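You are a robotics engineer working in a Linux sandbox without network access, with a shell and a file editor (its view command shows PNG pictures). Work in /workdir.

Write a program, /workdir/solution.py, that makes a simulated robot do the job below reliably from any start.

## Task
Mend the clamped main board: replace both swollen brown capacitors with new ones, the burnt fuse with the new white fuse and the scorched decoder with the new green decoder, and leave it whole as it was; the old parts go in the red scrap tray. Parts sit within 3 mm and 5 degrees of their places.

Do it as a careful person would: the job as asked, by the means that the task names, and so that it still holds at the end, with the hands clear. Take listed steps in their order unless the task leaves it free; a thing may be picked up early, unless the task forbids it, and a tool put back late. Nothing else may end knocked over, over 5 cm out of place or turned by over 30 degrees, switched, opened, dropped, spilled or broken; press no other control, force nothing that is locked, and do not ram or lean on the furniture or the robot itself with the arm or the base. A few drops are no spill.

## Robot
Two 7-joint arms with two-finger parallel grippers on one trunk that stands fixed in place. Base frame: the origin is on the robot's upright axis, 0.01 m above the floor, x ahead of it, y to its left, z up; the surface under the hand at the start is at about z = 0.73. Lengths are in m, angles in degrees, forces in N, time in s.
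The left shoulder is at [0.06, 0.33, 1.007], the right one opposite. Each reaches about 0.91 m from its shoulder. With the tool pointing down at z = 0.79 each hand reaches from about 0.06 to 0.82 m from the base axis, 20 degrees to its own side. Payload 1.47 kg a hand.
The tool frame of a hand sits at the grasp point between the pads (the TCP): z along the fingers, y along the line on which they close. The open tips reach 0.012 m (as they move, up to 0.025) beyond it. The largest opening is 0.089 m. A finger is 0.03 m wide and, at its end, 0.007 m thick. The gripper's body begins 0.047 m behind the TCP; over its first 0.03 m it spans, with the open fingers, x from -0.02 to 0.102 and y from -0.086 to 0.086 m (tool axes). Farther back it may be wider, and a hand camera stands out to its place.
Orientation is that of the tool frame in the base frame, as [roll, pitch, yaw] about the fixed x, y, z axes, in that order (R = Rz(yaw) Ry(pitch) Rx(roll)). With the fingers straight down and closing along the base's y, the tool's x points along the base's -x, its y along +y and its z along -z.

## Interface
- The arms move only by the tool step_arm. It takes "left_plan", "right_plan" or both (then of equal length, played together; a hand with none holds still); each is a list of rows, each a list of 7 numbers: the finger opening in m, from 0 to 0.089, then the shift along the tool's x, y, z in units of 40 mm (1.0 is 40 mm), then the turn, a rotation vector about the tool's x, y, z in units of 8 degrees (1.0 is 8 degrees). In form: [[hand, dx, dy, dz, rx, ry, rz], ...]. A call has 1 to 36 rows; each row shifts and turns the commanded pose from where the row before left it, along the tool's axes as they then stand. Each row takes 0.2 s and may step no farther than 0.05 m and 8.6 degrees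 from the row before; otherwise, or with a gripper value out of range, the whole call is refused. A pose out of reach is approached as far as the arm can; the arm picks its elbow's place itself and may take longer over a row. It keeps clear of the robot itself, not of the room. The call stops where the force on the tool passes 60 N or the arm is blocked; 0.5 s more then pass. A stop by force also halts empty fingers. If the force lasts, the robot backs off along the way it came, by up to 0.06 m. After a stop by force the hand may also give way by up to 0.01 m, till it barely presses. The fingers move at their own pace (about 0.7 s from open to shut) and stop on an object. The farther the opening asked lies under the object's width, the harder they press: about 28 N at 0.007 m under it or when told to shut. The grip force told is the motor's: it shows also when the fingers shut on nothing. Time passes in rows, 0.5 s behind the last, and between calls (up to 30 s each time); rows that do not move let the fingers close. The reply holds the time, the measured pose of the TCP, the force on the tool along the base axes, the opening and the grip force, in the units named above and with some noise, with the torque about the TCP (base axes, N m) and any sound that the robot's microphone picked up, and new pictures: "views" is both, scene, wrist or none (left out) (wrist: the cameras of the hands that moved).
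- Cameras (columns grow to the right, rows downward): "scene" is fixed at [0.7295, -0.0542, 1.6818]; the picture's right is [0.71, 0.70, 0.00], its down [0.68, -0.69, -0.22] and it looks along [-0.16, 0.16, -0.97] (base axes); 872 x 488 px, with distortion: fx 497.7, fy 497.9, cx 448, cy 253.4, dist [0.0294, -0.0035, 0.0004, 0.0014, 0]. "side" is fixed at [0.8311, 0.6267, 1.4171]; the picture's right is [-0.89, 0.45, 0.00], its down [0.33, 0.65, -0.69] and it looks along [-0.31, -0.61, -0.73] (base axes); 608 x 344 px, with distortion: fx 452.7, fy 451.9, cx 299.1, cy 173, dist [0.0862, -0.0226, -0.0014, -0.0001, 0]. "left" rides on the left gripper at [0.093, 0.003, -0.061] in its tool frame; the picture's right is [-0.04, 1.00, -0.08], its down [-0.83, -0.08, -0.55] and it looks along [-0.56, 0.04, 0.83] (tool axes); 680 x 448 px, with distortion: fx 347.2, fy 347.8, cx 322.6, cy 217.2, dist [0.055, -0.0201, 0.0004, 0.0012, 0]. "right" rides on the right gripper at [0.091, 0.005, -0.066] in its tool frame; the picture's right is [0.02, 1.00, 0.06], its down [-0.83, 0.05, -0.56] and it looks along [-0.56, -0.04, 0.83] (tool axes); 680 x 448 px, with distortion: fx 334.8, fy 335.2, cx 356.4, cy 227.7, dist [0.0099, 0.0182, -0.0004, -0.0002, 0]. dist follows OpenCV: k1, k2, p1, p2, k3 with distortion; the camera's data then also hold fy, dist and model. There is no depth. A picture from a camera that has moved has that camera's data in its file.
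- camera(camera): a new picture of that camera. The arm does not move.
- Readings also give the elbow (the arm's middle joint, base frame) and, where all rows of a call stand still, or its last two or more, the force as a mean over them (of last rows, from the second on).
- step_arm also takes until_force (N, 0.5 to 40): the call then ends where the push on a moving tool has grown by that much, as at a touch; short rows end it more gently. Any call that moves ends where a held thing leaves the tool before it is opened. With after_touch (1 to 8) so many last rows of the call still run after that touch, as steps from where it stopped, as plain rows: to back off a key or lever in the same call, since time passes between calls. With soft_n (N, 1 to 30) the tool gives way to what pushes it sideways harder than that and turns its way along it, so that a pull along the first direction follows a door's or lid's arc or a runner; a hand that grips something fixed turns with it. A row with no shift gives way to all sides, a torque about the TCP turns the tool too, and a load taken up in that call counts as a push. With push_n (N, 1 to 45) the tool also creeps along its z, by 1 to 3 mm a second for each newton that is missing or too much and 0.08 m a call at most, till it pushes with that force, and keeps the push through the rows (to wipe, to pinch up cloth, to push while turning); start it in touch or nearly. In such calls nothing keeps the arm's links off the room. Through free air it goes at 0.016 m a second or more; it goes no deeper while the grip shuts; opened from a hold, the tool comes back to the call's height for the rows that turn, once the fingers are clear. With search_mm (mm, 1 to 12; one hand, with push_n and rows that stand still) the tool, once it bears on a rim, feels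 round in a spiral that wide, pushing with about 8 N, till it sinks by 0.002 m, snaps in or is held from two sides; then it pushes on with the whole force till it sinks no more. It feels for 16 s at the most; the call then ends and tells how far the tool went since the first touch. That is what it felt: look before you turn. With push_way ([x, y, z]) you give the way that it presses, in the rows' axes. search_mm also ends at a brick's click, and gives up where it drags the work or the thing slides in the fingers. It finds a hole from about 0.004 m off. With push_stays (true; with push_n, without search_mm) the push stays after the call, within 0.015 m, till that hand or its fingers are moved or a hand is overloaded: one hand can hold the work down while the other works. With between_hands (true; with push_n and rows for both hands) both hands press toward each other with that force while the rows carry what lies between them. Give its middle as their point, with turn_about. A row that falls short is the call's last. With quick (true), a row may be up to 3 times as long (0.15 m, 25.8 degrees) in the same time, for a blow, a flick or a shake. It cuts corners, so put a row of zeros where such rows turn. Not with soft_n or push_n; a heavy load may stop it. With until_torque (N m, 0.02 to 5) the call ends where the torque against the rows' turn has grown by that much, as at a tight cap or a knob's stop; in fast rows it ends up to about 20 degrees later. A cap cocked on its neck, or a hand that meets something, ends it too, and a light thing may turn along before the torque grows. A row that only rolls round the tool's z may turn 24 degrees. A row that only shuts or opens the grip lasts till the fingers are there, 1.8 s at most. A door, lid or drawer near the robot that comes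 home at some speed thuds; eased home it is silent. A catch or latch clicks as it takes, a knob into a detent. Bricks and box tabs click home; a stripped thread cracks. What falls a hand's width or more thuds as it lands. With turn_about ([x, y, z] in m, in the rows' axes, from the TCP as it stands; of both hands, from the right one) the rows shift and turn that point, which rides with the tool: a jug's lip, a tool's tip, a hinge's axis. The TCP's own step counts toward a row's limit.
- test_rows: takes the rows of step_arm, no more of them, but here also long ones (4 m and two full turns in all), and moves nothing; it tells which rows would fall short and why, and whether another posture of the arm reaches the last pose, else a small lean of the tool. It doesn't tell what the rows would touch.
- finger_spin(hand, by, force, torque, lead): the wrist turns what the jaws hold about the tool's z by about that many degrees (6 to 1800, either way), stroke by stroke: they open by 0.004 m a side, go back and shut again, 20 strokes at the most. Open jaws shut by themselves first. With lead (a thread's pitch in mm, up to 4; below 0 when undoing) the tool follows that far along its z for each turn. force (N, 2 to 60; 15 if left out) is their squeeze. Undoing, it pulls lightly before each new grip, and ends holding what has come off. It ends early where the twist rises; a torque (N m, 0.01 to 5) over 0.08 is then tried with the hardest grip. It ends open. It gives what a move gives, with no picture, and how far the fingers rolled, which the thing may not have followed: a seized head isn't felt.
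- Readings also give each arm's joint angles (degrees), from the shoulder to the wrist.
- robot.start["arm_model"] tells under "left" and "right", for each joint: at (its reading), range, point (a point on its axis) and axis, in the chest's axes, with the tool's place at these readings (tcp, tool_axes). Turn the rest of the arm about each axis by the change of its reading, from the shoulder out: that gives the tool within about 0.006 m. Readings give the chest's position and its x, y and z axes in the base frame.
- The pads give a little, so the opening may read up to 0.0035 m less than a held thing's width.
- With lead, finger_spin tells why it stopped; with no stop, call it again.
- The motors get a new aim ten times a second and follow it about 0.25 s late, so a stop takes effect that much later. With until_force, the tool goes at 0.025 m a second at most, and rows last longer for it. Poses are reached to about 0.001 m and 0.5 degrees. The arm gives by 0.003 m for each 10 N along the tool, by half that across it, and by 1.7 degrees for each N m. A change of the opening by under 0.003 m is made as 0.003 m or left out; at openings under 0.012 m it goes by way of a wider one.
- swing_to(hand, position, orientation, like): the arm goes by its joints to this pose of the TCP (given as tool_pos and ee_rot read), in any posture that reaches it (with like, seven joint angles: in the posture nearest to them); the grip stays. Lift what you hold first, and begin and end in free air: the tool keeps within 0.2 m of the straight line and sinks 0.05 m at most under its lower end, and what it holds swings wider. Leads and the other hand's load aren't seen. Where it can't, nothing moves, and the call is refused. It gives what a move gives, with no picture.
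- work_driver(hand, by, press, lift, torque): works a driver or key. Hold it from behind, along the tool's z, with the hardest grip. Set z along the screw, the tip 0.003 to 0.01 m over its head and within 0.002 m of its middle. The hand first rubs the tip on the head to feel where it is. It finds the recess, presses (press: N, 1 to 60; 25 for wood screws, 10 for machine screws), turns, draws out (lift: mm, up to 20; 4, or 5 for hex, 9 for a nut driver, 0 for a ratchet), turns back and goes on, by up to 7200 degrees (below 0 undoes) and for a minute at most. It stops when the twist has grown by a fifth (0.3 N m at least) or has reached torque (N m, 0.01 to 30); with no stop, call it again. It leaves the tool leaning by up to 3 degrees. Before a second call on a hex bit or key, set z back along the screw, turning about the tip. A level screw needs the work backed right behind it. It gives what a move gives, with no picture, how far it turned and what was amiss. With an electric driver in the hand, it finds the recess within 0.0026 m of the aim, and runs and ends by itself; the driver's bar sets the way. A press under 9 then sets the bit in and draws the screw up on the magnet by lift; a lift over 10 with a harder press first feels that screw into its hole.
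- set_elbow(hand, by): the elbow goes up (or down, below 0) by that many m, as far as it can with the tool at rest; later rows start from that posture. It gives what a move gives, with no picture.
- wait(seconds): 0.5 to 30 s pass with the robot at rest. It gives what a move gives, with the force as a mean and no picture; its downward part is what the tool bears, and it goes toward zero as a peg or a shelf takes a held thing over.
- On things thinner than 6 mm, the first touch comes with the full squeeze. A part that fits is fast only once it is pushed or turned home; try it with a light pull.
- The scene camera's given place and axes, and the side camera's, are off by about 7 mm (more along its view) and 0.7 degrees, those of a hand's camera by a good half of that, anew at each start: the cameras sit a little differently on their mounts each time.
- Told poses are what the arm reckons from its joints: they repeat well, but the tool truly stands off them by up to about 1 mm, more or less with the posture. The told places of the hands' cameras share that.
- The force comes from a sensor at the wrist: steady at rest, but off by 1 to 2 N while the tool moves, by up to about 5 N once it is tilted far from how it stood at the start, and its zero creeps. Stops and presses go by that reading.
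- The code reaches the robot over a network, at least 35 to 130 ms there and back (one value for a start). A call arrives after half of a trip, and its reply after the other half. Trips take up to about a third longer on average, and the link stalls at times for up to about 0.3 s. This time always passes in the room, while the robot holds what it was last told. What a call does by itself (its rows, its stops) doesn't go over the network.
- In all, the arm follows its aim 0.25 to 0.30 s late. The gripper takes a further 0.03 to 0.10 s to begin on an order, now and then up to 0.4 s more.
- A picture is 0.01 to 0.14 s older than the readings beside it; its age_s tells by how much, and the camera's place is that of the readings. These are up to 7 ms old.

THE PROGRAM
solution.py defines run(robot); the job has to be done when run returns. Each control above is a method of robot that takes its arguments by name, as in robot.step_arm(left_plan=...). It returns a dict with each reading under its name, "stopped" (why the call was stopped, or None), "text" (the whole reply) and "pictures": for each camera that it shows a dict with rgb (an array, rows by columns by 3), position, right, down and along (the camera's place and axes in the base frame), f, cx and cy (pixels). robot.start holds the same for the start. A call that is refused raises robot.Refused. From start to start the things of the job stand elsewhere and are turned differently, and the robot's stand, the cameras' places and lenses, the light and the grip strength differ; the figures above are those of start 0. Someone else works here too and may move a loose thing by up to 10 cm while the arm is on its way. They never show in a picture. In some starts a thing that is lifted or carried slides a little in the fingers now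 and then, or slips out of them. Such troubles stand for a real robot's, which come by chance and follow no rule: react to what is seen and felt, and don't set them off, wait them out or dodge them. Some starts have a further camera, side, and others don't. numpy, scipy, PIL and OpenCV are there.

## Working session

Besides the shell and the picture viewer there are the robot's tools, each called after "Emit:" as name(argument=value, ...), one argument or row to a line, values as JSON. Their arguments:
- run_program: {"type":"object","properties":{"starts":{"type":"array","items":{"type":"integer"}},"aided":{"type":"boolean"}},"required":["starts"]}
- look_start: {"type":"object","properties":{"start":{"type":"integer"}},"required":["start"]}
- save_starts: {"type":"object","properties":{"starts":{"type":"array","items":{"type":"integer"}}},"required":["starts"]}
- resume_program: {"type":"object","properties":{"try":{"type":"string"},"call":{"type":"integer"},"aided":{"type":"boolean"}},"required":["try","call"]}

Start 0 reads:
time: 0.0
left_tool_pos: [0.4656, 0.3212, 0.9797]
left_ee_rot: [180.0, 0.0, -180.0]
left_force: [0.0, 0.0, 0.0]
left_moment: [0.0, 0.0, 0.0]
left_grip_width: 0.0888
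left_finger_force: 0.0
left_joint angles: [80.9, -39.2, -65.3, 125.8, -36.3, 76.1, -148.5]
left_elbow: [0.0802, 0.5031, 1.248]
right_tool_pos: [0.5864, -0.2155, 0.9887]
right_ee_rot: [-180.0, 0.0, -179.9]
right_force: [0.0, 0.0, 0.0]
right_moment: [0.0, 0.0, 0.0]
right_grip_width: 0.0888
right_finger_force: 0.0
right_joint angles: [-45.8, 29.6, 72.4, 96.4, -29.0, 75.8, -148.1]
right_elbow: [0.2061, -0.409, 1.2541]
chest position: [-0.0001, -0.0002, 1.0072]
chest axes: [[1.0, 0.0002, 0.0], [-0.0002, 1.0, 0.0], [0.0, 0.0, 1.0]]
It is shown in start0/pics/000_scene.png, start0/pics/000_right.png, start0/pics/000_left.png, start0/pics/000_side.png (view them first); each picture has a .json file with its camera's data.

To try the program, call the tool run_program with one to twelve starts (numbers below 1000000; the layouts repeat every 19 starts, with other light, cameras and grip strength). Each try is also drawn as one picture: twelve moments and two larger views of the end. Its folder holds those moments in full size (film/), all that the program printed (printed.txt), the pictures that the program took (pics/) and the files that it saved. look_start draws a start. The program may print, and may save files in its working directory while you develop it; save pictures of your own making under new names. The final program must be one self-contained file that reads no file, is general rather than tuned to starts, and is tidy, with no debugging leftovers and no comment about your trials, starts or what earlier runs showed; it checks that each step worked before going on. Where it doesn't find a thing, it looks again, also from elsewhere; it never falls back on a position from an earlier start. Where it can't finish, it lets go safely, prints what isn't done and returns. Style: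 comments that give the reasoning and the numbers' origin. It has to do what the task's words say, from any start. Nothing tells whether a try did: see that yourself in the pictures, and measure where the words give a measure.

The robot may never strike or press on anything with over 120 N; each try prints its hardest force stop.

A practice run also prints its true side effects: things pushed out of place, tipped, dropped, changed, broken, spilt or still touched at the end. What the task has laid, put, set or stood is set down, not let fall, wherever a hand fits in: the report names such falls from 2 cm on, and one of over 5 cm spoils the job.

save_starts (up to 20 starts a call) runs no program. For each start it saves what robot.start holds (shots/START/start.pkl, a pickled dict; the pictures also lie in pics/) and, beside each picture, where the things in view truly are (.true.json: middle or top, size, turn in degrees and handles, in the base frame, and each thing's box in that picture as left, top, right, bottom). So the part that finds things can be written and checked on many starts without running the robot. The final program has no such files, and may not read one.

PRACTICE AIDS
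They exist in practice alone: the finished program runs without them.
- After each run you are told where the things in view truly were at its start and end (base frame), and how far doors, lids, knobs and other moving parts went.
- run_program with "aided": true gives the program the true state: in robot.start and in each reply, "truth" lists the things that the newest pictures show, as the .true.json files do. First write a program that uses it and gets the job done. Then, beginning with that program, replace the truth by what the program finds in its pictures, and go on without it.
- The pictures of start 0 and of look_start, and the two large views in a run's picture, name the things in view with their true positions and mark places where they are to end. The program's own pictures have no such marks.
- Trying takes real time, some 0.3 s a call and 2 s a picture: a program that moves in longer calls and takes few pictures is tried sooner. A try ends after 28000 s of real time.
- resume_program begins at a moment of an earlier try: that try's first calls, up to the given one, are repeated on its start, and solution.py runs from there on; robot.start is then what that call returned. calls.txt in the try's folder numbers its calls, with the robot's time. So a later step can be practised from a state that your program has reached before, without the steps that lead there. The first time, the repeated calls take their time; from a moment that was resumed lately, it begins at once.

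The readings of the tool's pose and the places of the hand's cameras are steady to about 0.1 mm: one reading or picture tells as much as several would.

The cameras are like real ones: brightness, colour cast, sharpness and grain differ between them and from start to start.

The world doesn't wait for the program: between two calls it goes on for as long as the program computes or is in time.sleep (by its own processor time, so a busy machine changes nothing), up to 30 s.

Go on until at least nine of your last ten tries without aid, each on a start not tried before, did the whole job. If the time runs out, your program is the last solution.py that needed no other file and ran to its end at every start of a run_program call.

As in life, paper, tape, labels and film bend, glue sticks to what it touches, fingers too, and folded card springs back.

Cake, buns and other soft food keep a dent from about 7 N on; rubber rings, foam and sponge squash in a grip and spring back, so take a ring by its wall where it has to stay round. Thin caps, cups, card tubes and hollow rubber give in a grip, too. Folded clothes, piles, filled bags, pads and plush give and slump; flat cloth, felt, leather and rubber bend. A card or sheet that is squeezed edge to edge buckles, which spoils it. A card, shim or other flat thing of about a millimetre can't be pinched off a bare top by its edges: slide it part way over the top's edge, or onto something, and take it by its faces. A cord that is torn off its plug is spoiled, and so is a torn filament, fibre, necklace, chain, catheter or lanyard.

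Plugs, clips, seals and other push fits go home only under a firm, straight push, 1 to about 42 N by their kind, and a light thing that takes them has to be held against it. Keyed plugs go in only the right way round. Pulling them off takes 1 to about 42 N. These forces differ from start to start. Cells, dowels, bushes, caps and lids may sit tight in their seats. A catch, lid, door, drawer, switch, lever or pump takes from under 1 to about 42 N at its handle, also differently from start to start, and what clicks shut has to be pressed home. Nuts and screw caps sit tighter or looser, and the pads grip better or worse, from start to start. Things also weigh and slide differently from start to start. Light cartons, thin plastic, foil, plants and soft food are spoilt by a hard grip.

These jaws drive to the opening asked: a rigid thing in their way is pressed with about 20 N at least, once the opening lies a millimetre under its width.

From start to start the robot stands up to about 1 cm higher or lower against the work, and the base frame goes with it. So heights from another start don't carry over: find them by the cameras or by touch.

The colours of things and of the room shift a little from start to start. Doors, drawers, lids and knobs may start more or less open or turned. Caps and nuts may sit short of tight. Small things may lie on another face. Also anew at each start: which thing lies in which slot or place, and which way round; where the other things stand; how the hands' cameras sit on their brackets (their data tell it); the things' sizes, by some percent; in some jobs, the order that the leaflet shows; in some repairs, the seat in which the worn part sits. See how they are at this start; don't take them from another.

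```bash
cd /workdir; ls -laR . | head -50; for f in start0/pics/*.json; do echo $f; cat $f; echo; done; nproc; free -g; python3 -c "import cv2, scipy, numpy; print(cv2.__version__, scipy.__version__, numpy.__version__)"
```

```text
.:
total 16
drwxr-xr-x  4 agent agent 4096 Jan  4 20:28 .
drwxr-xr-x 22 root  root  4096 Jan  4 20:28 ..
drwxr-xr-x  2 agent agent 4096 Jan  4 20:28 pics
drwxr-xr-x  3 agent agent 4096 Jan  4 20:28 start0

./pics:
total 8
drwxr-xr-x 2 agent agent 4096 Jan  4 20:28 .
drwxr-xr-x 4 agent agent 4096 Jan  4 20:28 ..

./start0:
total 12
drwxr-xr-x 3 agent agent 4096 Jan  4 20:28 .
drwxr-xr-x 4 agent agent 4096 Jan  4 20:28 ..
drwxr-xr-x 2 agent agent 4096 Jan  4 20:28 pics

./start0/pics:
total 1848
drwxr-xr-x 2 agent agent   4096 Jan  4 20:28 .
drwxr-xr-x 3 agent agent   4096 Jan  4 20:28 ..
-rw-r--r-- 1 agent agent    274 Jan  1  1970 000_left.json
-rw-r--r-- 1 agent agent 438658 Jan  1  1970 000_left.png
-rw-r--r-- 1 agent agent    279 Jan  1  1970 000_right.json
-rw-r--r-- 1 agent agent 444003 Jan  1  1970 000_right.png
-rw-r--r-- 1 agent agent    275 Jan  1  1970 000_scene.json
-rw-r--r-- 1 agent agent 595585 Jan  1  1970 000_scene.png
-rw-r--r-- 1 agent agent    278 Jan  1  1970 000_side.json
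-rw-r--r-- 1 agent agent 378870 Jan  1  1970 000_side.png
start0/pics/000_left.json
{"position": [0.3728, 0.3245, 1.0413], "right": [0.0429, 0.9958, 0.0812], "down": [0.8317, -0.0806, 0.5493], "along": [0.5535, 0.0441, -0.8317], "f": 347.2, "cx": 322.6, "cy": 217.2, "fy": 347.8, "dist": [0.055, -0.0201, 0.0004, 0.0012, 0], "model": "radial", "age_s": 0.05}
start0/pics/000_right.json
{"position": [0.4968, -0.2105, 1.0543], "right": [-0.0238, 0.9981, -0.0572], "down": [0.828, 0.0518, 0.5584], "along": [0.5602, -0.0341, -0.8276], "f": 334.8, "cx": 356.4, "cy": 227.7, "fy": 335.2, "dist": [0.0099, 0.0182, -0.0004, -0.0002, 0], "model": "radial", "age_s": 0.035}
start0/pics/000_scene.json
{"position": [0.7295, -0.0542, 1.6818], "right": [0.7126, 0.7016, 0.0], "down": [0.684, -0.6947, -0.2225], "along": [-0.1561, 0.1585, -0.9749], "f": 497.7, "cx": 448.0, "cy": 253.4, "fy": 497.9, "dist": [0.0294, -0.0035, 0.0004, 0.0014, 0], "model": "radial", "age_s": 0.027}
start0/pics/000_side.json
{"position": [0.8311, 0.6267, 1.4171], "right": [-0.8926, 0.4509, 0.0], "down": [0.3272, 0.6476, -0.6881], "along": [-0.3103, -0.6142, -0.7256], "f": 452.7, "cx": 299.1, "cy": 173.0, "fy": 451.9, "dist": [0.0862, -0.0226, -0.0014, -0.0001, 0], "model": "radial", "age_s": 0.041}
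2
               total        used        free      shared  buff/cache   available
Mem:               3           0           3           0           0           3
Swap:              0           0           0
4.12.0 1.16.1 2.3.5
```

View /workdir/start0/pics/000_scene.png

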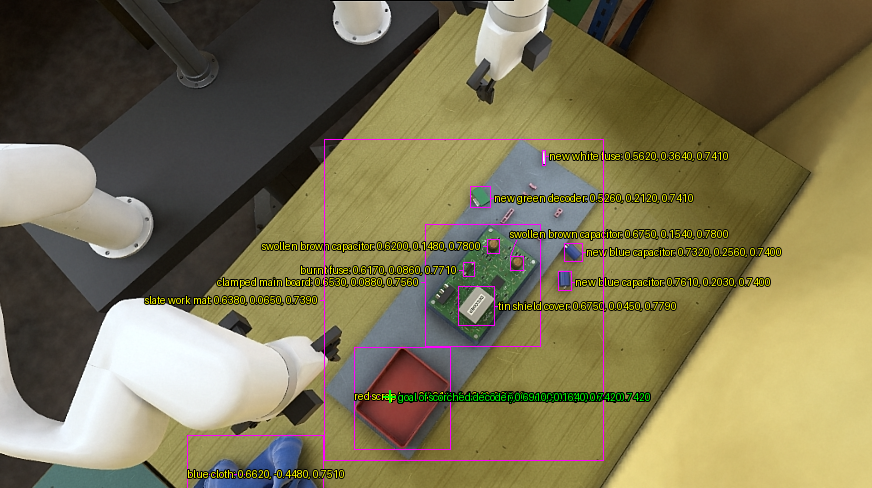

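View /workdir/start0/pics/000_right.png

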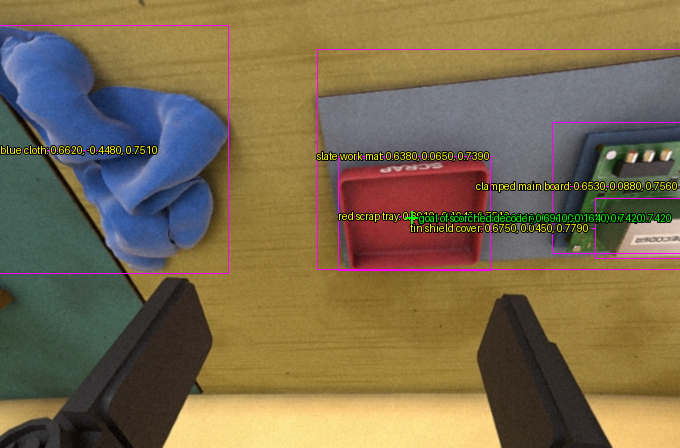

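View /workdir/start0/pics/000_left.png

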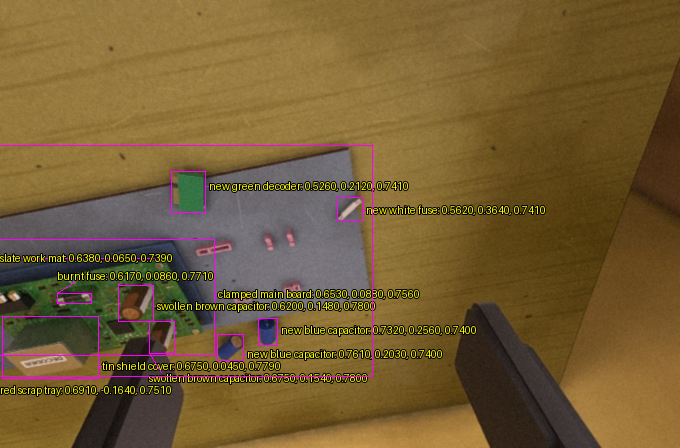

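View /workdir/start0/pics/000_side.png

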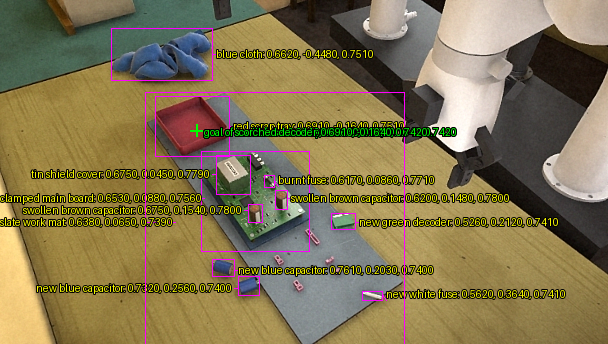

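Emit:
save_starts(
  starts=[0,1,2,3,4,5,6,7,8,9,10,11,12,13,14,15,16,17,18,19],
)

```text
shots/0: start.pkl, pics/000_scene.true.json, pics/000_right.true.json, pics/000_left.true.json, pics/000_side.true.json
shots/1: start.pkl, pics/000_scene.true.json, pics/000_right.true.json, pics/000_left.true.json, pics/000_side.true.json
shots/2: start.pkl, pics/000_scene.true.json, pics/000_right.true.json, pics/000_left.true.json, pics/000_side.true.json
shots/3: start.pkl, pics/000_scene.true.json, pics/000_right.true.json, pics/000_left.true.json, pics/000_side.true.json
shots/4: start.pkl, pics/000_scene.true.json, pics/000_right.true.json, pics/000_left.true.json, pics/000_side.true.json
shots/5: start.pkl, pics/000_scene.true.json, pics/000_right.true.json, pics/000_left.true.json, pics/000_side.true.json
shots/6: start.pkl, pics/000_scene.true.json, pics/000_right.true.json, pics/000_left.true.json, pics/000_side.true.json
shots/7: start.pkl, pics/000_scene.true.json, pics/000_right.true.json, pics/000_left.true.json, pics/000_side.true.json
shots/8: start.pkl, pics/000_scene.true.json, pics/000_right.true.json, pics/000_left.true.json, pics/000_side.true.json
shots/9: start.pkl, pics/000_scene.true.json, pics/000_right.true.json, pics/000_left.true.json, pics/000_side.true.json
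shots/10: start.pkl, pics/000_scene.true.json, pics/000_right.true.json, pics/000_left.true.json, pics/000_side.true.json
shots/11: start.pkl, pics/000_scene.true.json, pics/000_right.true.json, pics/000_left.true.json, pics/000_side.true.json
shots/12: start.pkl, pics/000_scene.true.json, pics/000_right.true.json, pics/000_left.true.json, pics/000_side.true.json
shots/13: start.pkl, pics/000_scene.true.json, pics/000_right.true.json, pics/000_left.true.json, pics/000_side.true.json
shots/14: start.pkl, pics/000_scene.true.json, pics/000_right.true.json, pics/000_left.true.json, pics/000_side.true.json
shots/15: start.pkl, pics/000_scene.true.json, pics/000_right.true.json, pics/000_left.true.json, pics/000_side.true.json
shots/16: start.pkl, pics/000_scene.true.json, pics/000_right.true.json, pics/000_left.true.json, pics/000_side.true.json
shots/17: start.pkl, pics/000_scene.true.json, pics/000_right.true.json, pics/000_left.true.json, pics/000_side.true.json
shots/18: start.pkl, pics/000_scene.true.json, pics/000_right.true.json, pics/000_left.true.json, pics/000_side.true.json
shots/19: start.pkl, pics/000_scene.true.json, pics/000_right.true.json, pics/000_left.true.json, pics/000_side.true.json
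```

```bash
cd /workdir; ls -R shots | head -40; cat shots/0/pics/*scene.true.json
```

```text
shots:
0
1
10
11
12
13
14
15
16
17
18
19
2
3
4
5
6
7
8
9

shots/0:
pics
start.pkl

shots/0/pics:
000_left.json
000_left.png
000_left.true.json
000_right.json
000_right.png
000_right.true.json
000_scene.json
000_scene.png
000_scene.true.json
000_side.json
000_side.png
000_side.true.json

{"time_s": 0.0, "things": [{"name": "clamped main board", "centre": [0.653, 0.088, 0.756], "size": [0.202, 0.126, 0.036], "yaw": -84.0, "tilt": 0, "foot_top_z": [0.738, 0.774], "box": [425, 224, 540, 346]}, {"name": "new blue capacitor", "centre": [0.732, 0.256, 0.74], "size": [0.021, 0.021, 0.035], "yaw": 86.0, "tilt": 90, "foot_top_z": [0.728, 0.753], "box": [564, 243, 582, 261]}, {"name": "new blue capacitor", "centre": [0.761, 0.203, 0.74], "size": [0.021, 0.021, 0.035], "yaw": -45.0, "tilt": 90, "foot_top_z": [0.73, 0.751], "box": [558, 271, 571, 290]}, {"name": "new white fuse", "centre": [0.562, 0.364, 0.741], "size": [0.031, 0.006, 0.006], "yaw": 135.0, "tilt": 0, "foot_top_z": [0.738, 0.744], "box": [542, 150, 545, 165]}, {"name": "new green decoder", "centre": [0.526, 0.212, 0.741], "size": [0.038, 0.008, 0.028], "yaw": 167.0, "tilt": 90, "foot_top_z": [0.738, 0.745], "box": [470, 186, 490, 207]}, {"name": "tin shield cover", "centre": [0.675, 0.045, 0.779], "size": [0.057, 0.04, 0.033], "yaw": -84.0, "tilt": 0, "foot_top_z": [0.762, 0.796], "box": [458, 286, 494, 325]}, {"name": "swollen brown capacitor", "centre": [0.62, 0.148, 0.78], "size": [0.021, 0.021, 0.035], "yaw": -84.0, "tilt": 0, "foot_top_z": [0.763, 0.797], "box": [487, 239, 499, 253]}, {"name": "swollen brown capacitor", "centre": [0.675, 0.154, 0.78], "size": [0.021, 0.021, 0.035], "yaw": -84.0, "tilt": 0, "foot_top_z":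 [0.763, 0.797], "box": [510, 256, 523, 270]}, {"name": "burnt fuse", "centre": [0.617, 0.086, 0.771], "size": [0.031, 0.006, 0.006], "yaw": -84.0, "tilt": 0, "foot_top_z": [0.768, 0.774], "box": [463, 262, 474, 276]}, {"name": "red scrap tray", "top": [0.691, -0.164, 0.742], "size": [0.134, 0.108], "yaw": -83.0}, {"name": "red scrap tray", "centre": [0.691, -0.164, 0.751], "size": [0.14, 0.115, 0.027], "yaw": -83.0, "tilt": 0, "foot_top_z": [0.738, 0.765], "box": [354, 347, 450, 449]}, {"name": "blue cloth", "centre": [0.662, -0.448, 0.751], "corners": [[0.594, -0.364, 0.739], [0.541, -0.543, 0.752], [0.796, -0.481, 0.731], [0.721, -0.392, 0.756]], "top_z": 0.804, "own_corners": [[0.796, -0.481, 0.731], [0.743, -0.411, 0.731], [0.591, -0.392, 0.731], [0.541, -0.543, 0.752]], "lies_open": 0.28, "box": [187, 435, 323, 508]}, {"name": "slate work mat", "centre": [0.638, 0.065, 0.739], "size": [0.629, 0.2, 0.018], "yaw": -83.0, "tilt": 0, "foot_top_z": [0.73, 0.748], "box": [324, 139, 603, 460]}]}
```

```bash
cd /workdir; cat > dump.py <<'E'
import json,glob,sys
for s in range(20):
    seen={}
    for f in sorted(glob.glob(f'shots/{s}/pics/*.true.json')):
        for t in json.load(open(f))['things']:
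            if 'centre' in t: seen[(t['name'],tuple(t['centre']))]=t
    print('---',s)
    for k,t in sorted(seen.items()):
        print('  ',t['name'],t['centre'],t.get('size'),t.get('yaw'),t.get('tilt'),t.get('foot_top_z'))
E
python3 dump.py | head -150; python3 -c "
import pickle
d=pickle.load(open('shots/0/start.pkl','rb'))
for k,v in d.items():
    if k!='pictures': print(k,v)
print({k:{a:b for a,b in v.items() if a!='rgb'} for k,v in d['pictures'].items()})
"
```

```text
--- 0
   blue cloth [0.662, -0.448, 0.751] None None None None
   burnt fuse [0.617, 0.086, 0.771] [0.031, 0.006, 0.006] -84.0 0 [0.768, 0.774]
   clamped main board [0.653, 0.088, 0.756] [0.202, 0.126, 0.036] -84.0 0 [0.738, 0.774]
   new blue capacitor [0.732, 0.256, 0.74] [0.021, 0.021, 0.035] 86.0 90 [0.728, 0.753]
   new blue capacitor [0.761, 0.203, 0.74] [0.021, 0.021, 0.035] -45.0 90 [0.73, 0.751]
   new green decoder [0.526, 0.212, 0.741] [0.038, 0.008, 0.028] 167.0 90 [0.738, 0.745]
   new white fuse [0.562, 0.364, 0.741] [0.031, 0.006, 0.006] 135.0 0 [0.738, 0.744]
   red scrap tray [0.691, -0.164, 0.751] [0.14, 0.115, 0.027] -83.0 0 [0.738, 0.765]
   slate work mat [0.638, 0.065, 0.739] [0.629, 0.2, 0.018] -83.0 0 [0.73, 0.748]
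   swollen brown capacitor [0.62, 0.148, 0.78] [0.021, 0.021, 0.035] -84.0 0 [0.763, 0.797]
   swollen brown capacitor [0.675, 0.154, 0.78] [0.021, 0.021, 0.035] -84.0 0 [0.763, 0.797]
   tin shield cover [0.675, 0.045, 0.779] [0.057, 0.04, 0.033] -84.0 0 [0.762, 0.796]
--- 1
   burnt fuse [0.578, -0.096, 0.787] [0.032, 0.006, 0.006] -86.0 0 [0.783, 0.79]
   clamped main board [0.616, -0.095, 0.771] [0.21, 0.131, 0.038] -86.0 0 [0.752, 0.79]
   new blue capacitor [0.653, 0.084, 0.763] [0.022, 0.022, 0.036] 75.0 90 [0.752, 0.774]
   new blue capacitor [0.673, 0.147, 0.763] [0.022, 0.022, 0.036] -66.0 90 [0.752, 0.774]
   new green decoder [0.475, -0.01, 0.752] [0.04, 0.008, 0.029] -163.0 91 [0.744, 0.76]
   new white fuse [0.584, 0.019, 0.755] [0.032, 0.006, 0.006] -144.0 142 [0.751, 0.759]
   red scrap tray [0.666, -0.352, 0.765] [0.126, 0.106, 0.027] -83.0 0 [0.752, 0.779]
   slate work mat [0.612, -0.114, 0.754] [0.653, 0.208, 0.019] -83.0 0 [0.744, 0.763]
   swollen brown capacitor [0.584, -0.032, 0.796] [0.022, 0.022, 0.036] -86.0 0 [0.778, 0.814]
   swollen brown capacitor [0.641, -0.028, 0.796] [0.022, 0.022, 0.036] -86.0 0 [0.778, 0.814]
   tin shield cover [0.637, -0.142, 0.795] [0.059, 0.042, 0.035] -86.0 0 [0.777, 0.812]
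--- 2
   blue cloth [0.592, -0.488, 0.759] None None None None
   burnt fuse [0.625, -0.005, 0.779] [0.03, 0.006, 0.006] -88.0 0 [0.776, 0.782]
   clamped main board [0.66, -0.006, 0.764] [0.2, 0.124, 0.036] -88.0 0 [0.746, 0.782]
   new blue capacitor [0.801, 0.136, 0.749] [0.021, 0.021, 0.034] 3.0 90 [0.739, 0.759]
   new blue capacitor [0.822, 0.246, 0.749] [0.021, 0.021, 0.034] 71.0 90 [0.737, 0.761]
   new green decoder [0.56, 0.147, 0.742] [0.038, 0.008, 0.028] -178.0 90 [0.739, 0.746]
   new white fuse [0.656, 0.331, 0.749] [0.03, 0.006, 0.006] 44.0 1 [0.746, 0.752]
   red scrap tray [0.669, -0.215, 0.761] [0.134, 0.113, 0.03] -96.0 0 [0.746, 0.776]
   slate work mat [0.67, 0.017, 0.748] [0.622, 0.198, 0.018] -96.0 0 [0.739, 0.757]
   swollen brown capacitor [0.632, 0.055, 0.788] [0.021, 0.021, 0.034] -88.0 0 [0.771, 0.805]
   swollen brown capacitor [0.687, 0.057, 0.788] [0.021, 0.021, 0.034] -88.0 0 [0.771, 0.805]
   tin shield cover [0.679, -0.051, 0.787] [0.057, 0.04, 0.033] -88.0 0 [0.77, 0.803]
--- 3
   burnt fuse [0.562, -0.015, 0.786] [0.032, 0.006, 0.006] -88.0 0 [0.783, 0.789]
   clamped main board [0.6, -0.016, 0.771] [0.209, 0.13, 0.038] -88.0 0 [0.752, 0.79]
   new blue capacitor [0.682, 0.216, 0.763] [0.022, 0.022, 0.036] -125.0 90 [0.75, 0.775]
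   new blue capacitor [0.706, 0.153, 0.755] [0.022, 0.022, 0.036] 25.0 90 [0.74, 0.77]
   new green decoder [0.507, -0.041, 0.756] [0.039, 0.008, 0.029] 0.0 90 [0.752, 0.76]
   new white fuse [0.5, 0.207, 0.755] [0.032, 0.006, 0.006] 71.0 0 [0.752, 0.758]
   red scrap tray [0.622, -0.264, 0.767] [0.136, 0.107, 0.03] -88.0 0 [0.752, 0.782]
   slate work mat [0.59, -0.023, 0.754] [0.65, 0.207, 0.019] -88.0 0 [0.744, 0.763]
   swollen brown capacitor [0.57, 0.048, 0.796] [0.022, 0.022, 0.036] -88.0 0 [0.778, 0.814]
   swollen brown capacitor [0.627, 0.05, 0.796] [0.022, 0.022, 0.036] -88.0 0 [0.778, 0.814]
   tin shield cover [0.619, -0.062, 0.795] [0.059, 0.041, 0.034] -88.0 0 [0.777, 0.812]
--- 4
   blue cloth [0.602, -0.528, 0.763] None None None None
   burnt fuse [0.58, -0.023, 0.784] [0.031, 0.006, 0.006] -92.0 0 [0.781, 0.787]
   clamped main board [0.617, -0.026, 0.768] [0.206, 0.128, 0.037] -92.0 0 [0.75, 0.787]
   new blue capacitor [0.74, -0.036, 0.753] [0.021, 0.021, 0.035] 89.0 90 [0.742, 0.763]
   new blue capacitor [0.784, 0.199, 0.753] [0.021, 0.021, 0.035] 166.0 90 [0.741, 0.765]
   new green decoder [0.516, -0.032, 0.754] [0.039, 0.008, 0.029] 20.0 90 [0.75, 0.758]
   new white fuse [0.547, 0.236, 0.753] [0.031, 0.006, 0.006] -108.0 0 [0.75, 0.756]
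   red scrap tray [0.645, -0.255, 0.763] [0.132, 0.11, 0.026] -89.0 0 [0.75, 0.776]
   slate work mat [0.616, -0.017, 0.751] [0.642, 0.204, 0.018] -89.0 0 [0.742, 0.761]
   swollen brown capacitor [0.593, 0.039, 0.793] [0.021, 0.021, 0.035] -92.0 0 [0.775, 0.811]
   swollen brown capacitor [0.649, 0.036, 0.793] [0.021, 0.021, 0.035] -92.0 0 [0.775, 0.811]
   tin shield cover [0.633, -0.074, 0.792] [0.058, 0.041, 0.034] -92.0 0 [0.775, 0.809]
--- 5
   burnt fuse [0.568, -0.097, 0.784] [0.03, 0.006, 0.006] -87.0 0 [0.781, 0.787]
   clamped main board [0.604, -0.097, 0.769] [0.202, 0.126, 0.036] -87.0 0 [0.751, 0.787]
   new blue capacitor [0.702, 0.081, 0.761] [0.021, 0.021, 0.035] 175.0 90 [0.751, 0.772]
   new blue capacitor [0.757, 0.146, 0.754] [0.021, 0.021, 0.035] 167.0 90 [0.743, 0.764]
   new green decoder [0.542, 0.102, 0.755] [0.038, 0.008, 0.028] 58.0 90 [0.751, 0.758]
   new white fuse [0.56, 0.212, 0.754] [0.03, 0.006, 0.006] -111.0 0 [0.751, 0.757]
   red scrap tray [0.606, -0.297, 0.766] [0.128, 0.11, 0.03] -94.0 0 [0.751, 0.78]
   slate work mat [0.601, -0.062, 0.752] [0.629, 0.2, 0.018] -95.0 0 [0.743, 0.761]
   swollen brown capacitor [0.574, -0.036, 0.793] [0.021, 0.021, 0.035] -87.0 0 [0.776, 0.811]
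   swollen brown capacitor [0.629, -0.033, 0.793] [0.021, 0.021, 0.035] -87.0 0 [0.776, 0.811]
   tin shield cover [0.623, -0.142, 0.792] [0.057, 0.04, 0.033] -87.0 0 [0.775, 0.809]
--- 6
   blue cloth [0.537, -0.622, 0.766] None None None None
   burnt fuse [0.551, -0.149, 0.788] [0.032, 0.006, 0.006] -88.0 0 [0.785, 0.791]
   clamped main board [0.589, -0.15, 0.772] [0.21, 0.131, 0.038] -88.0 0 [0.753, 0.791]
   new blue capacitor [0.716, 0.013, 0.756] [0.022, 0.022, 0.036] -117.0 90 [0.745, 0.767]
   new blue capacitor [0.791, -0.212, 0.756] [0.022, 0.022, 0.036] 173.0 90 [0.742, 0.771]
   new green decoder [0.455, -0.006, 0.749] [0.04, 0.008, 0.029] -113.0 90 [0.745, 0.753]
   new white fuse [0.558, 0.155, 0.756] [0.032, 0.006, 0.006] -27.0 0 [0.753, 0.76]
   red scrap tray [0.597, -0.356, 0.767] [0.133, 0.112, 0.027] -92.0 0 [0.753, 0.781]
   slate work mat [0.581, -0.113, 0.755] [0.653, 0.208, 0.019] -92.0 0 [0.745, 0.764]
   swollen brown capacitor [0.559, -0.086, 0.797] [0.022, 0.022, 0.036] -88.0 0 [0.779, 0.815]
   swollen brown capacitor [0.616, -0.084, 0.797] [0.022, 0.022, 0.036] -88.0 0 [0.779, 0.815]
   tin shield cover [0.608, -0.197, 0.796] [0.059, 0.042, 0.035] -88.0 0 [0.779, 0.814]
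--- 7
   burnt fuse [0.61, -0.039, 0.783] [0.031, 0.006, 0.006] -87.0 0 [0.78, 0.786]
   clamped main board [0.647, -0.039, 0.767] [0.208, 0.13, 0.037] -87.0 0 [0.748, 0.786]
   new blue capacitor [0.708, 0.095, 0.759] [0.022, 0.022, 0.036] 49.0 90 [0.748, 0.77]
   new blue capacitor [0.811, 0.221, 0.751] [0.022, 0.022, 0.036] -46.0 90 [0.74, 0.762]
   new green decoder [0.599, 0.203, 0.752] [0.039, 0.008, 0.029] -40.0 90 [0.748, 0.756]
   new white fuse [0.629, 0.293, 0.751] [0.031, 0.006, 0.006] -122.0 0 [0.748, 0.754]
   red scrap tray [0.684, -0.239, 0.762] [0.123, 0.115, 0.027] -90.0 0 [0.748, 0.776]
   slate work mat [0.66, 0.002, 0.75] [0.649, 0.206, 0.019] -90.0 0 [0.74, 0.759]
   swollen brown capacitor [0.616, 0.024, 0.792] [0.022, 0.022, 0.036] -87.0 0 [0.774, 0.81]
   swollen brown capacitor [0.673, 0.027, 0.792] [0.022, 0.022, 0.036] -87.0 0 [0.774, 0.81]
   tin shield cover [0.668, -0.085, 0.791] [0.059, 0.041, 0.034] -87.0 0 [0.774, 0.808]
--- 8
   burnt fuse [0.611, -0.013, 0.776] [0.03, 0.006, 0.006] -80.0 0 [0.773, 0.779]
   clamped main board [0.646, -0.008, 0.761] [0.197, 0.123, 0.035] -80.0 0 [0.743, 0.779]
   new blue capacitor [0.716, 0.169, 0.753] [0.02, 0.02, 0.034] 131.0 90 [0.743, 0.764]
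   new blue capacitor [0.771, 0.295, 0.746] [0.02, 0.02, 0.034] -38.0 90 [0.734, 0.758]
   new green decoder [0.551, 0.102, 0.747] [0.037, 0.007, 0.027] -10.0 90 [0.743, 0.751]
   new white fuse [0.556, 0.326, 0.746] [0.03, 0.006, 0.006] -64.0 0 [0.743, 0.749]
   red scrap tray [0.677, -0.196, 0.758] [0.14, 0.103, 0.029] -89.0 0 [0.743, 0.772]
   slate work mat [0.649, 0.032, 0.745] [0.615, 0.196, 0.018] -89.0 0 [0.736, 0.753]
   swollen brown capacitor [0.609, 0.047, 0.785] [0.02, 0.02, 0.034] -80.0 0 [0.768, 0.802]
   swollen brown capacitor [0.662, 0.057, 0.785] [0.02, 0.02, 0.034] -80.0 0 [0.768, 0.802]
   tin shield cover [0.67, -0.049, 0.783] [0.056, 0.039, 0.033] -80.0 0 [0.767, 0.8]
--- 9
   burnt fuse [0.604, 0.025, 0.773] [0.031, 0.006, 0.006] -106.0 0 [0.77, 0.776]
   clamped main board [0.639, 0.013, 0.758] [0.207, 0.129, 0.037] -106.0 0 [0.739, 0.776]
   new blue capacitor [0.736, 0.165, 0.75] [0.022, 0.022, 0.036] -101.0 90 [0.739, 0.761]
   new blue capacitor [0.804, 0.285, 0.742] [0.022, 0.022, 0.036] 97.0 90 [0.731, 0.753]
   new green decoder [0.593, 0.224, 0.743] [0.039, 0.008, 0.029] 170.0 90 [0.739, 0.747]
   new white fuse [0.617, 0.268, 0.742] [0.031, 0.006, 0.006] -137.0 0 [0.739, 0.745]
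   red scrap tray [0.642, -0.209, 0.752] [0.124, 0.108, 0.026] -97.0 0 [0.739, 0.765]
   slate work mat [0.646, 0.032, 0.741] [0.645, 0.205, 0.019] -97.0 0 [0.731, 0.75]
   swollen brown capacitor [0.631, 0.083, 0.783] [0.022, 0.022, 0.036] -106.0 0 [0.765, 0.801]
   swollen brown capacitor [0.685, 0.067, 0.783] [0.022, 0.022, 0.036] -106.0 0 [0.765, 0.801]
   tin shield cover [0.644, -0.037, 0.782] [0.059, 0.041, 0.034] -106.0 0 [0.764, 0.799]
--- 10
   burnt fuse [0.632, 0.001, 0.781] [0.031, 0.006, 0.006] -89.0 0 [0.778, 0.784]
   clamped main board [0.67, 0.0, 0.766] [0.207, 0.129, 0.037] -89.0 0 [0.747, 0.785]
   new blue capacitor [0.729, 0.159, 0.758] [0.021, 0.021, 0.035] -179.0 90 [0.747, 0.769]
   new blue capacitor [0.8, 0.006, 0.75] [0.021, 0.021, 0.035] 88.0 90 [0.74, 0.761]
   new green decoder [0.629, 0.237, 0.751] [0.039, 0.008, 0.029] 62.0 90 [0.747, 0.755]
   new white fuse [0.777, 0.303, 0.75] [0.031, 0.006, 0.006] 101.0 0 [0.747, 0.753]
   red scrap tray [0.675, -0.238, 0.762] [0.137, 0.118, 0.029] -96.0 0 [0.747, 0.776]
   swollen brown capacitor [0.641, 0.064, 0.791] [0.021, 0.021, 0.035] -89.0 0 [0.773, 0.809]
   swollen brown capacitor [0.697, 0.065, 0.791] [0.021, 0.021, 0.035] -89.0 0 [0.773, 0.809]
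   tin shield cover [0.688, -0.046, 0.79] [0.059, 0.041, 0.034] -89.0 0 [0.773, 0.807]
--- 11
   burnt fuse [0.606, 0.048, 0.781] [0.031, 0.006, 0.006] -84.0 0 [0.778, 0.784]
   clamped main board [0.643, 0.049, 0.766] [0.207, 0.129, 0.037] -84.0 0 [0.747, 0.785]
   new blue capacitor [0.709, 0.207, 0.758] [0.022, 0.022, 0.036] -172.0 90 [0.745, 0.771]
   new blue capacitor [0.738, 0.073, 0.758] [0.022, 0.022, 0.036] 139.0 90 [0.745, 0.771]
   new green decoder [0.538, 0.032, 0.749] [0.039, 0.008, 0.029] 137.0 78 [0.738, 0.76]
   new white fuse [0.633, 0.348, 0.75] [0.031, 0.006, 0.006] -54.0 0 [0.747, 0.753]
   red scrap tray [0.679, -0.177, 0.762] [0.126, 0.108, 0.03] -88.0 0 [0.747, 0.777]
   slate work mat [0.647, 0.061, 0.749] [0.645, 0.205, 0.019] -88.0 0 [0.739, 0.758]
   swollen brown capacitor [0.61, 0.111, 0.791] [0.022, 0.022, 0.036] -84.0 0 [0.773, 0.809]
   swollen brown capacitor [0.666, 0.116, 0.791] [0.022, 0.022, 0.036] -84.0 0 [0.773, 0.809]
   tin shield cover [0.665, 0.004, 0.79] [0.059, 0.041, 0.034] -84.0 0 [0.772, 0.807]
--- 12
   blue cloth [0.649, -0.573, 0.76] None None None None
   burnt fuse [0.581, -0.044, 0.78] [0.03, 0.006, 0.006] -86.0 0 [0.777, 0.783]
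stopped None
text time: 0.0
left_tool_pos: [0.4656, 0.3212, 0.9797]
left_ee_rot: [180.0, 0.0, -180.0]
left_force: [0.0, 0.0, 0.0]
left_moment: [0.0, 0.0, 0.0]
left_grip_width: 0.0888
left_finger_force: 0.0
left_joint angles: [80.9, -39.2, -65.3, 125.8, -36.3, 76.1, -148.5]
left_elbow: [0.0802, 0.5031, 1.248]
right_tool_pos: [0.5864, -0.2155, 0.9887]
right_ee_rot: [-180.0, 0.0, -179.9]
right_force: [0.0, 0.0, 0.0]
right_moment: [0.0, 0.0, 0.0]
right_grip_width: 0.0888
right_finger_force: 0.0
right_joint angles: [-45.8, 29.6, 72.4, 96.4, -29.0, 75.8, -148.1]
right_elbow: [0.2061, -0.409, 1.2541]
chest position: [-0.0001, -0.0002, 1.0072]
chest axes: [[1.0, 0.0002, 0.0], [-0.0002, 1.0, 0.0], [0.0, 0.0, 1.0]]
time 0.0
left_tool_pos [0.4656, 0.3212, 0.9797]
left_ee_rot [180.0, 0.0, -180.0]
left_force [0.0, 0.0, 0.0]
left_moment [0.0, 0.0, 0.0]
left_grip_width 0.0888
left_finger_force 0.0
left_joint angles [80.9, -39.2, -65.3, 125.8, -36.3, 76.1, -148.5]
left_elbow [0.0802, 0.5031, 1.248]
right_tool_pos [0.5864, -0.2155, 0.9887]
right_ee_rot [-180.0, 0.0, -179.9]
right_force [0.0, 0.0, 0.0]
right_moment [0.0, 0.0, 0.0]
right_grip_width 0.0888
right_finger_force 0.0
right_joint angles [-45.8, 29.6, 72.4, 96.4, -29.0, 75.8, -148.1]
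right_elbow [0.2061, -0.409, 1.2541]
chest position [-0.0001, -0.0002, 1.0072]
chest axes [[1.0, 0.0002, 0.0], [-0.0002, 1.0, 0.0], [0.0, 0.0, 1.0]]
arm_model {'left': {'at': [80.9, -39.16, -65.31, 125.81, -36.26, 76.14, -148.46], 'range': [[-175.0, 175.0], [-116.0, 118.0], [-175.0, 175.0], [-3.0, 181.0], [-175.0, 175.0], [-95.0, 178.0], [-175.0, 175.0]], 'point': [[0.06, 0.33, 0.0], [0.06, 0.33, 0.0], [0.0307, 0.5127, 0.2272], [0.0805, 0.5034, 0.241], [0.4007, 0.3608, 0.2196], [0.4007, 0.3608, 0.2196], [0.4655, 0.3211, 0.1226]], 'axis': [[0.0, 0.0, -1.0], [0.9874, 0.1582, 0.0], [0.0999, -0.6235, -0.7754], [0.301, 0.7617, -0.5737], [-0.8276, 0.5076, 0.2398], [0.5229, 0.8524, 0.0006], [-0.0002, -0.0006, 1.0]], 'slides': [False, False, False, False, False, False, False], 'tcp': [0.4655, 0.3212, -0.0272], 'tool_axes': [[-1.0, -0.0003, -0.0002], [-0.0003, 1.0, 0.0006], [0.0002, 0.0006, -1.0]]}, 'right': {'at': [-45.77, 29.59, 72.41, 96.44, -29.03, 75.77, -148.08], 'range': [[-175.0, 175.0], [-116.0, 118.0], [-175.0, 175.0], [-3.0, 181.0], [-175.0, 175.0], [-95.0, 178.0], [-175.0, 175.0]], 'point': [[0.06, -0.33, 0.0], [0.06, -0.33, 0.0], [0.1609, -0.4337, 0.2548], [0.2064, -0.4086, 0.247], [0.5221, -0.2559, 0.2285], [0.5221, -0.2559, 0.2285], [0.5865, -0.2157, 0.1315]], 'axis': [[0.0, 0.0, 1.0], [0.7166, 0.6975, 0.0], [0.3444, -0.3538, 0.8696], [-0.3617, 0.8048, 0.4707], [0.8223, 0.5133, -0.2457], [-0.5294, 0.8484, 0.0003], [-0.0002, 0.0003, -1.0]], 'slides': [False, False, False, False, False, False, False], 'tcp': [0.5865, -0.2156, -0.0183], 'tool_axes': [[-1.0, -0.0008, 0.0002], [-0.0008, 1.0, 0.0003], [-0.0002, 0.0003, -1.0]]}}
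{'scene': {'position': array([ 0.7295, -0.0542,  1.6818]), 'right': array([0.7126, 0.7016, 0.    ]), 'down': array([ 0.684 , -0.6947, -0.2225]), 'along': array([-0.1561,  0.1585, -0.9749]), 'f': 497.7, 'cx': 448.0, 'cy': 253.4, 'fy': 497.9, 'dist': array([ 0.0294, -0.0035,  0.0004,  0.0014,  0.    ]), 'model': 'radial', 'age_s': 0.027}, 'right': {'position': array([ 0.4968, -0.2105,  1.0543]), 'right': array([-0.0238,  0.9981, -0.0572]), 'down': array([0.828 , 0.0518, 0.5584]), 'along': array([ 0.5602, -0.0341, -0.8276]), 'f': 334.8, 'cx': 356.4, 'cy': 227.7, 'fy': 335.2, 'dist': array([ 0.0099,  0.0182, -0.0004, -0.0002,  0.    ]), 'model': 'radial', 'age_s': 0.035}, 'left': {'position': array([0.3728, 0.3245, 1.0413]), 'right': array([0.0429, 0.9958, 0.0812]), 'down': array([ 0.8317, -0.0806,  0.5493]), 'along': array([ 0.5535,  0.0441, -0.8317]), 'f': 347.2, 'cx': 322.6, 'cy': 217.2, 'fy': 347.8, 'dist': array([ 0.055 , -0.0201,  0.0004,  0.0012,  0.    ]), 'model': 'radial', 'age_s': 0.05}, 'side': {'position': array([0.8311, 0.6267, 1.4171]), 'right': array([-0.8926,  0.4509,  0.    ]), 'down': array([ 0.3272,  0.6476, -0.6881]), 'along': array([-0.3103, -0.6142, -0.7256]), 'f': 452.7, 'cx': 299.1, 'cy': 173.0, 'fy': 451.9, 'dist': array([ 0.0862, -0.0226, -0.0014, -0.0001,  0.    ]), 'model': 'radial', 'age_s': 0.041}}Exception ignored on flushing sys.stdout:
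BrokenPipeError: [Errno 32] Broken pipe
```

```bash
cd /workdir; python3 -c "
import cv2,numpy as np
ims=[cv2.resize(cv2.imread(f'shots/{s}/pics/000_scene.png'),(654,366)) for s in range(12)]
cv2.imwrite('pics/m1.png',np.vstack([np.hstack(ims[i*3:i*3+3]) for i in range(4)]))
for s in range(20): print(s,[cv2.imread(f'shots/{s}/pics/000_{c}.png').shape for c in ['scene','left','right','side']])
"
```

```text
0 [(488, 872, 3), (448, 680, 3), (448, 680, 3), (344, 608, 3)]
1 [(488, 872, 3), (448, 680, 3), (448, 680, 3), (344, 608, 3)]
2 [(488, 872, 3), (448, 680, 3), (448, 680, 3), (344, 608, 3)]
3 [(488, 872, 3), (448, 680, 3), (448, 680, 3), (344, 608, 3)]
4 [(488, 872, 3), (448, 680, 3), (448, 680, 3), (344, 608, 3)]
5 [(488, 872, 3), (448, 680, 3), (448, 680, 3), (344, 608, 3)]
6 [(488, 872, 3), (448, 680, 3), (448, 680, 3), (344, 608, 3)]
7 [(488, 872, 3), (448, 680, 3), (448, 680, 3), (344, 608, 3)]
8 [(488, 872, 3), (448, 680, 3), (448, 680, 3), (344, 608, 3)]
9 [(488, 872, 3), (448, 680, 3), (448, 680, 3), (344, 608, 3)]
10 [(488, 872, 3), (448, 680, 3), (448, 680, 3), (344, 608, 3)]
11 [(488, 872, 3), (448, 680, 3), (448, 680, 3), (344, 608, 3)]
12 [(488, 872, 3), (448, 680, 3), (448, 680, 3), (344, 608, 3)]
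13 [(488, 872, 3), (448, 680, 3), (448, 680, 3), (344, 608, 3)]
14 [(488, 872, 3), (448, 680, 3), (448, 680, 3), (344, 608, 3)]
15 [(488, 872, 3), (448, 680, 3), (448, 680, 3), (344, 608, 3)]
16 [(488, 872, 3), (448, 680, 3), (448, 680, 3), (344, 608, 3)]
17 [(488, 872, 3), (448, 680, 3), (448, 680, 3), (344, 608, 3)]
18 [(488, 872, 3), (448, 680, 3), (448, 680, 3), (344, 608, 3)]
19 [(488, 872, 3), (448, 680, 3), (448, 680, 3), (344, 608, 3)]
```

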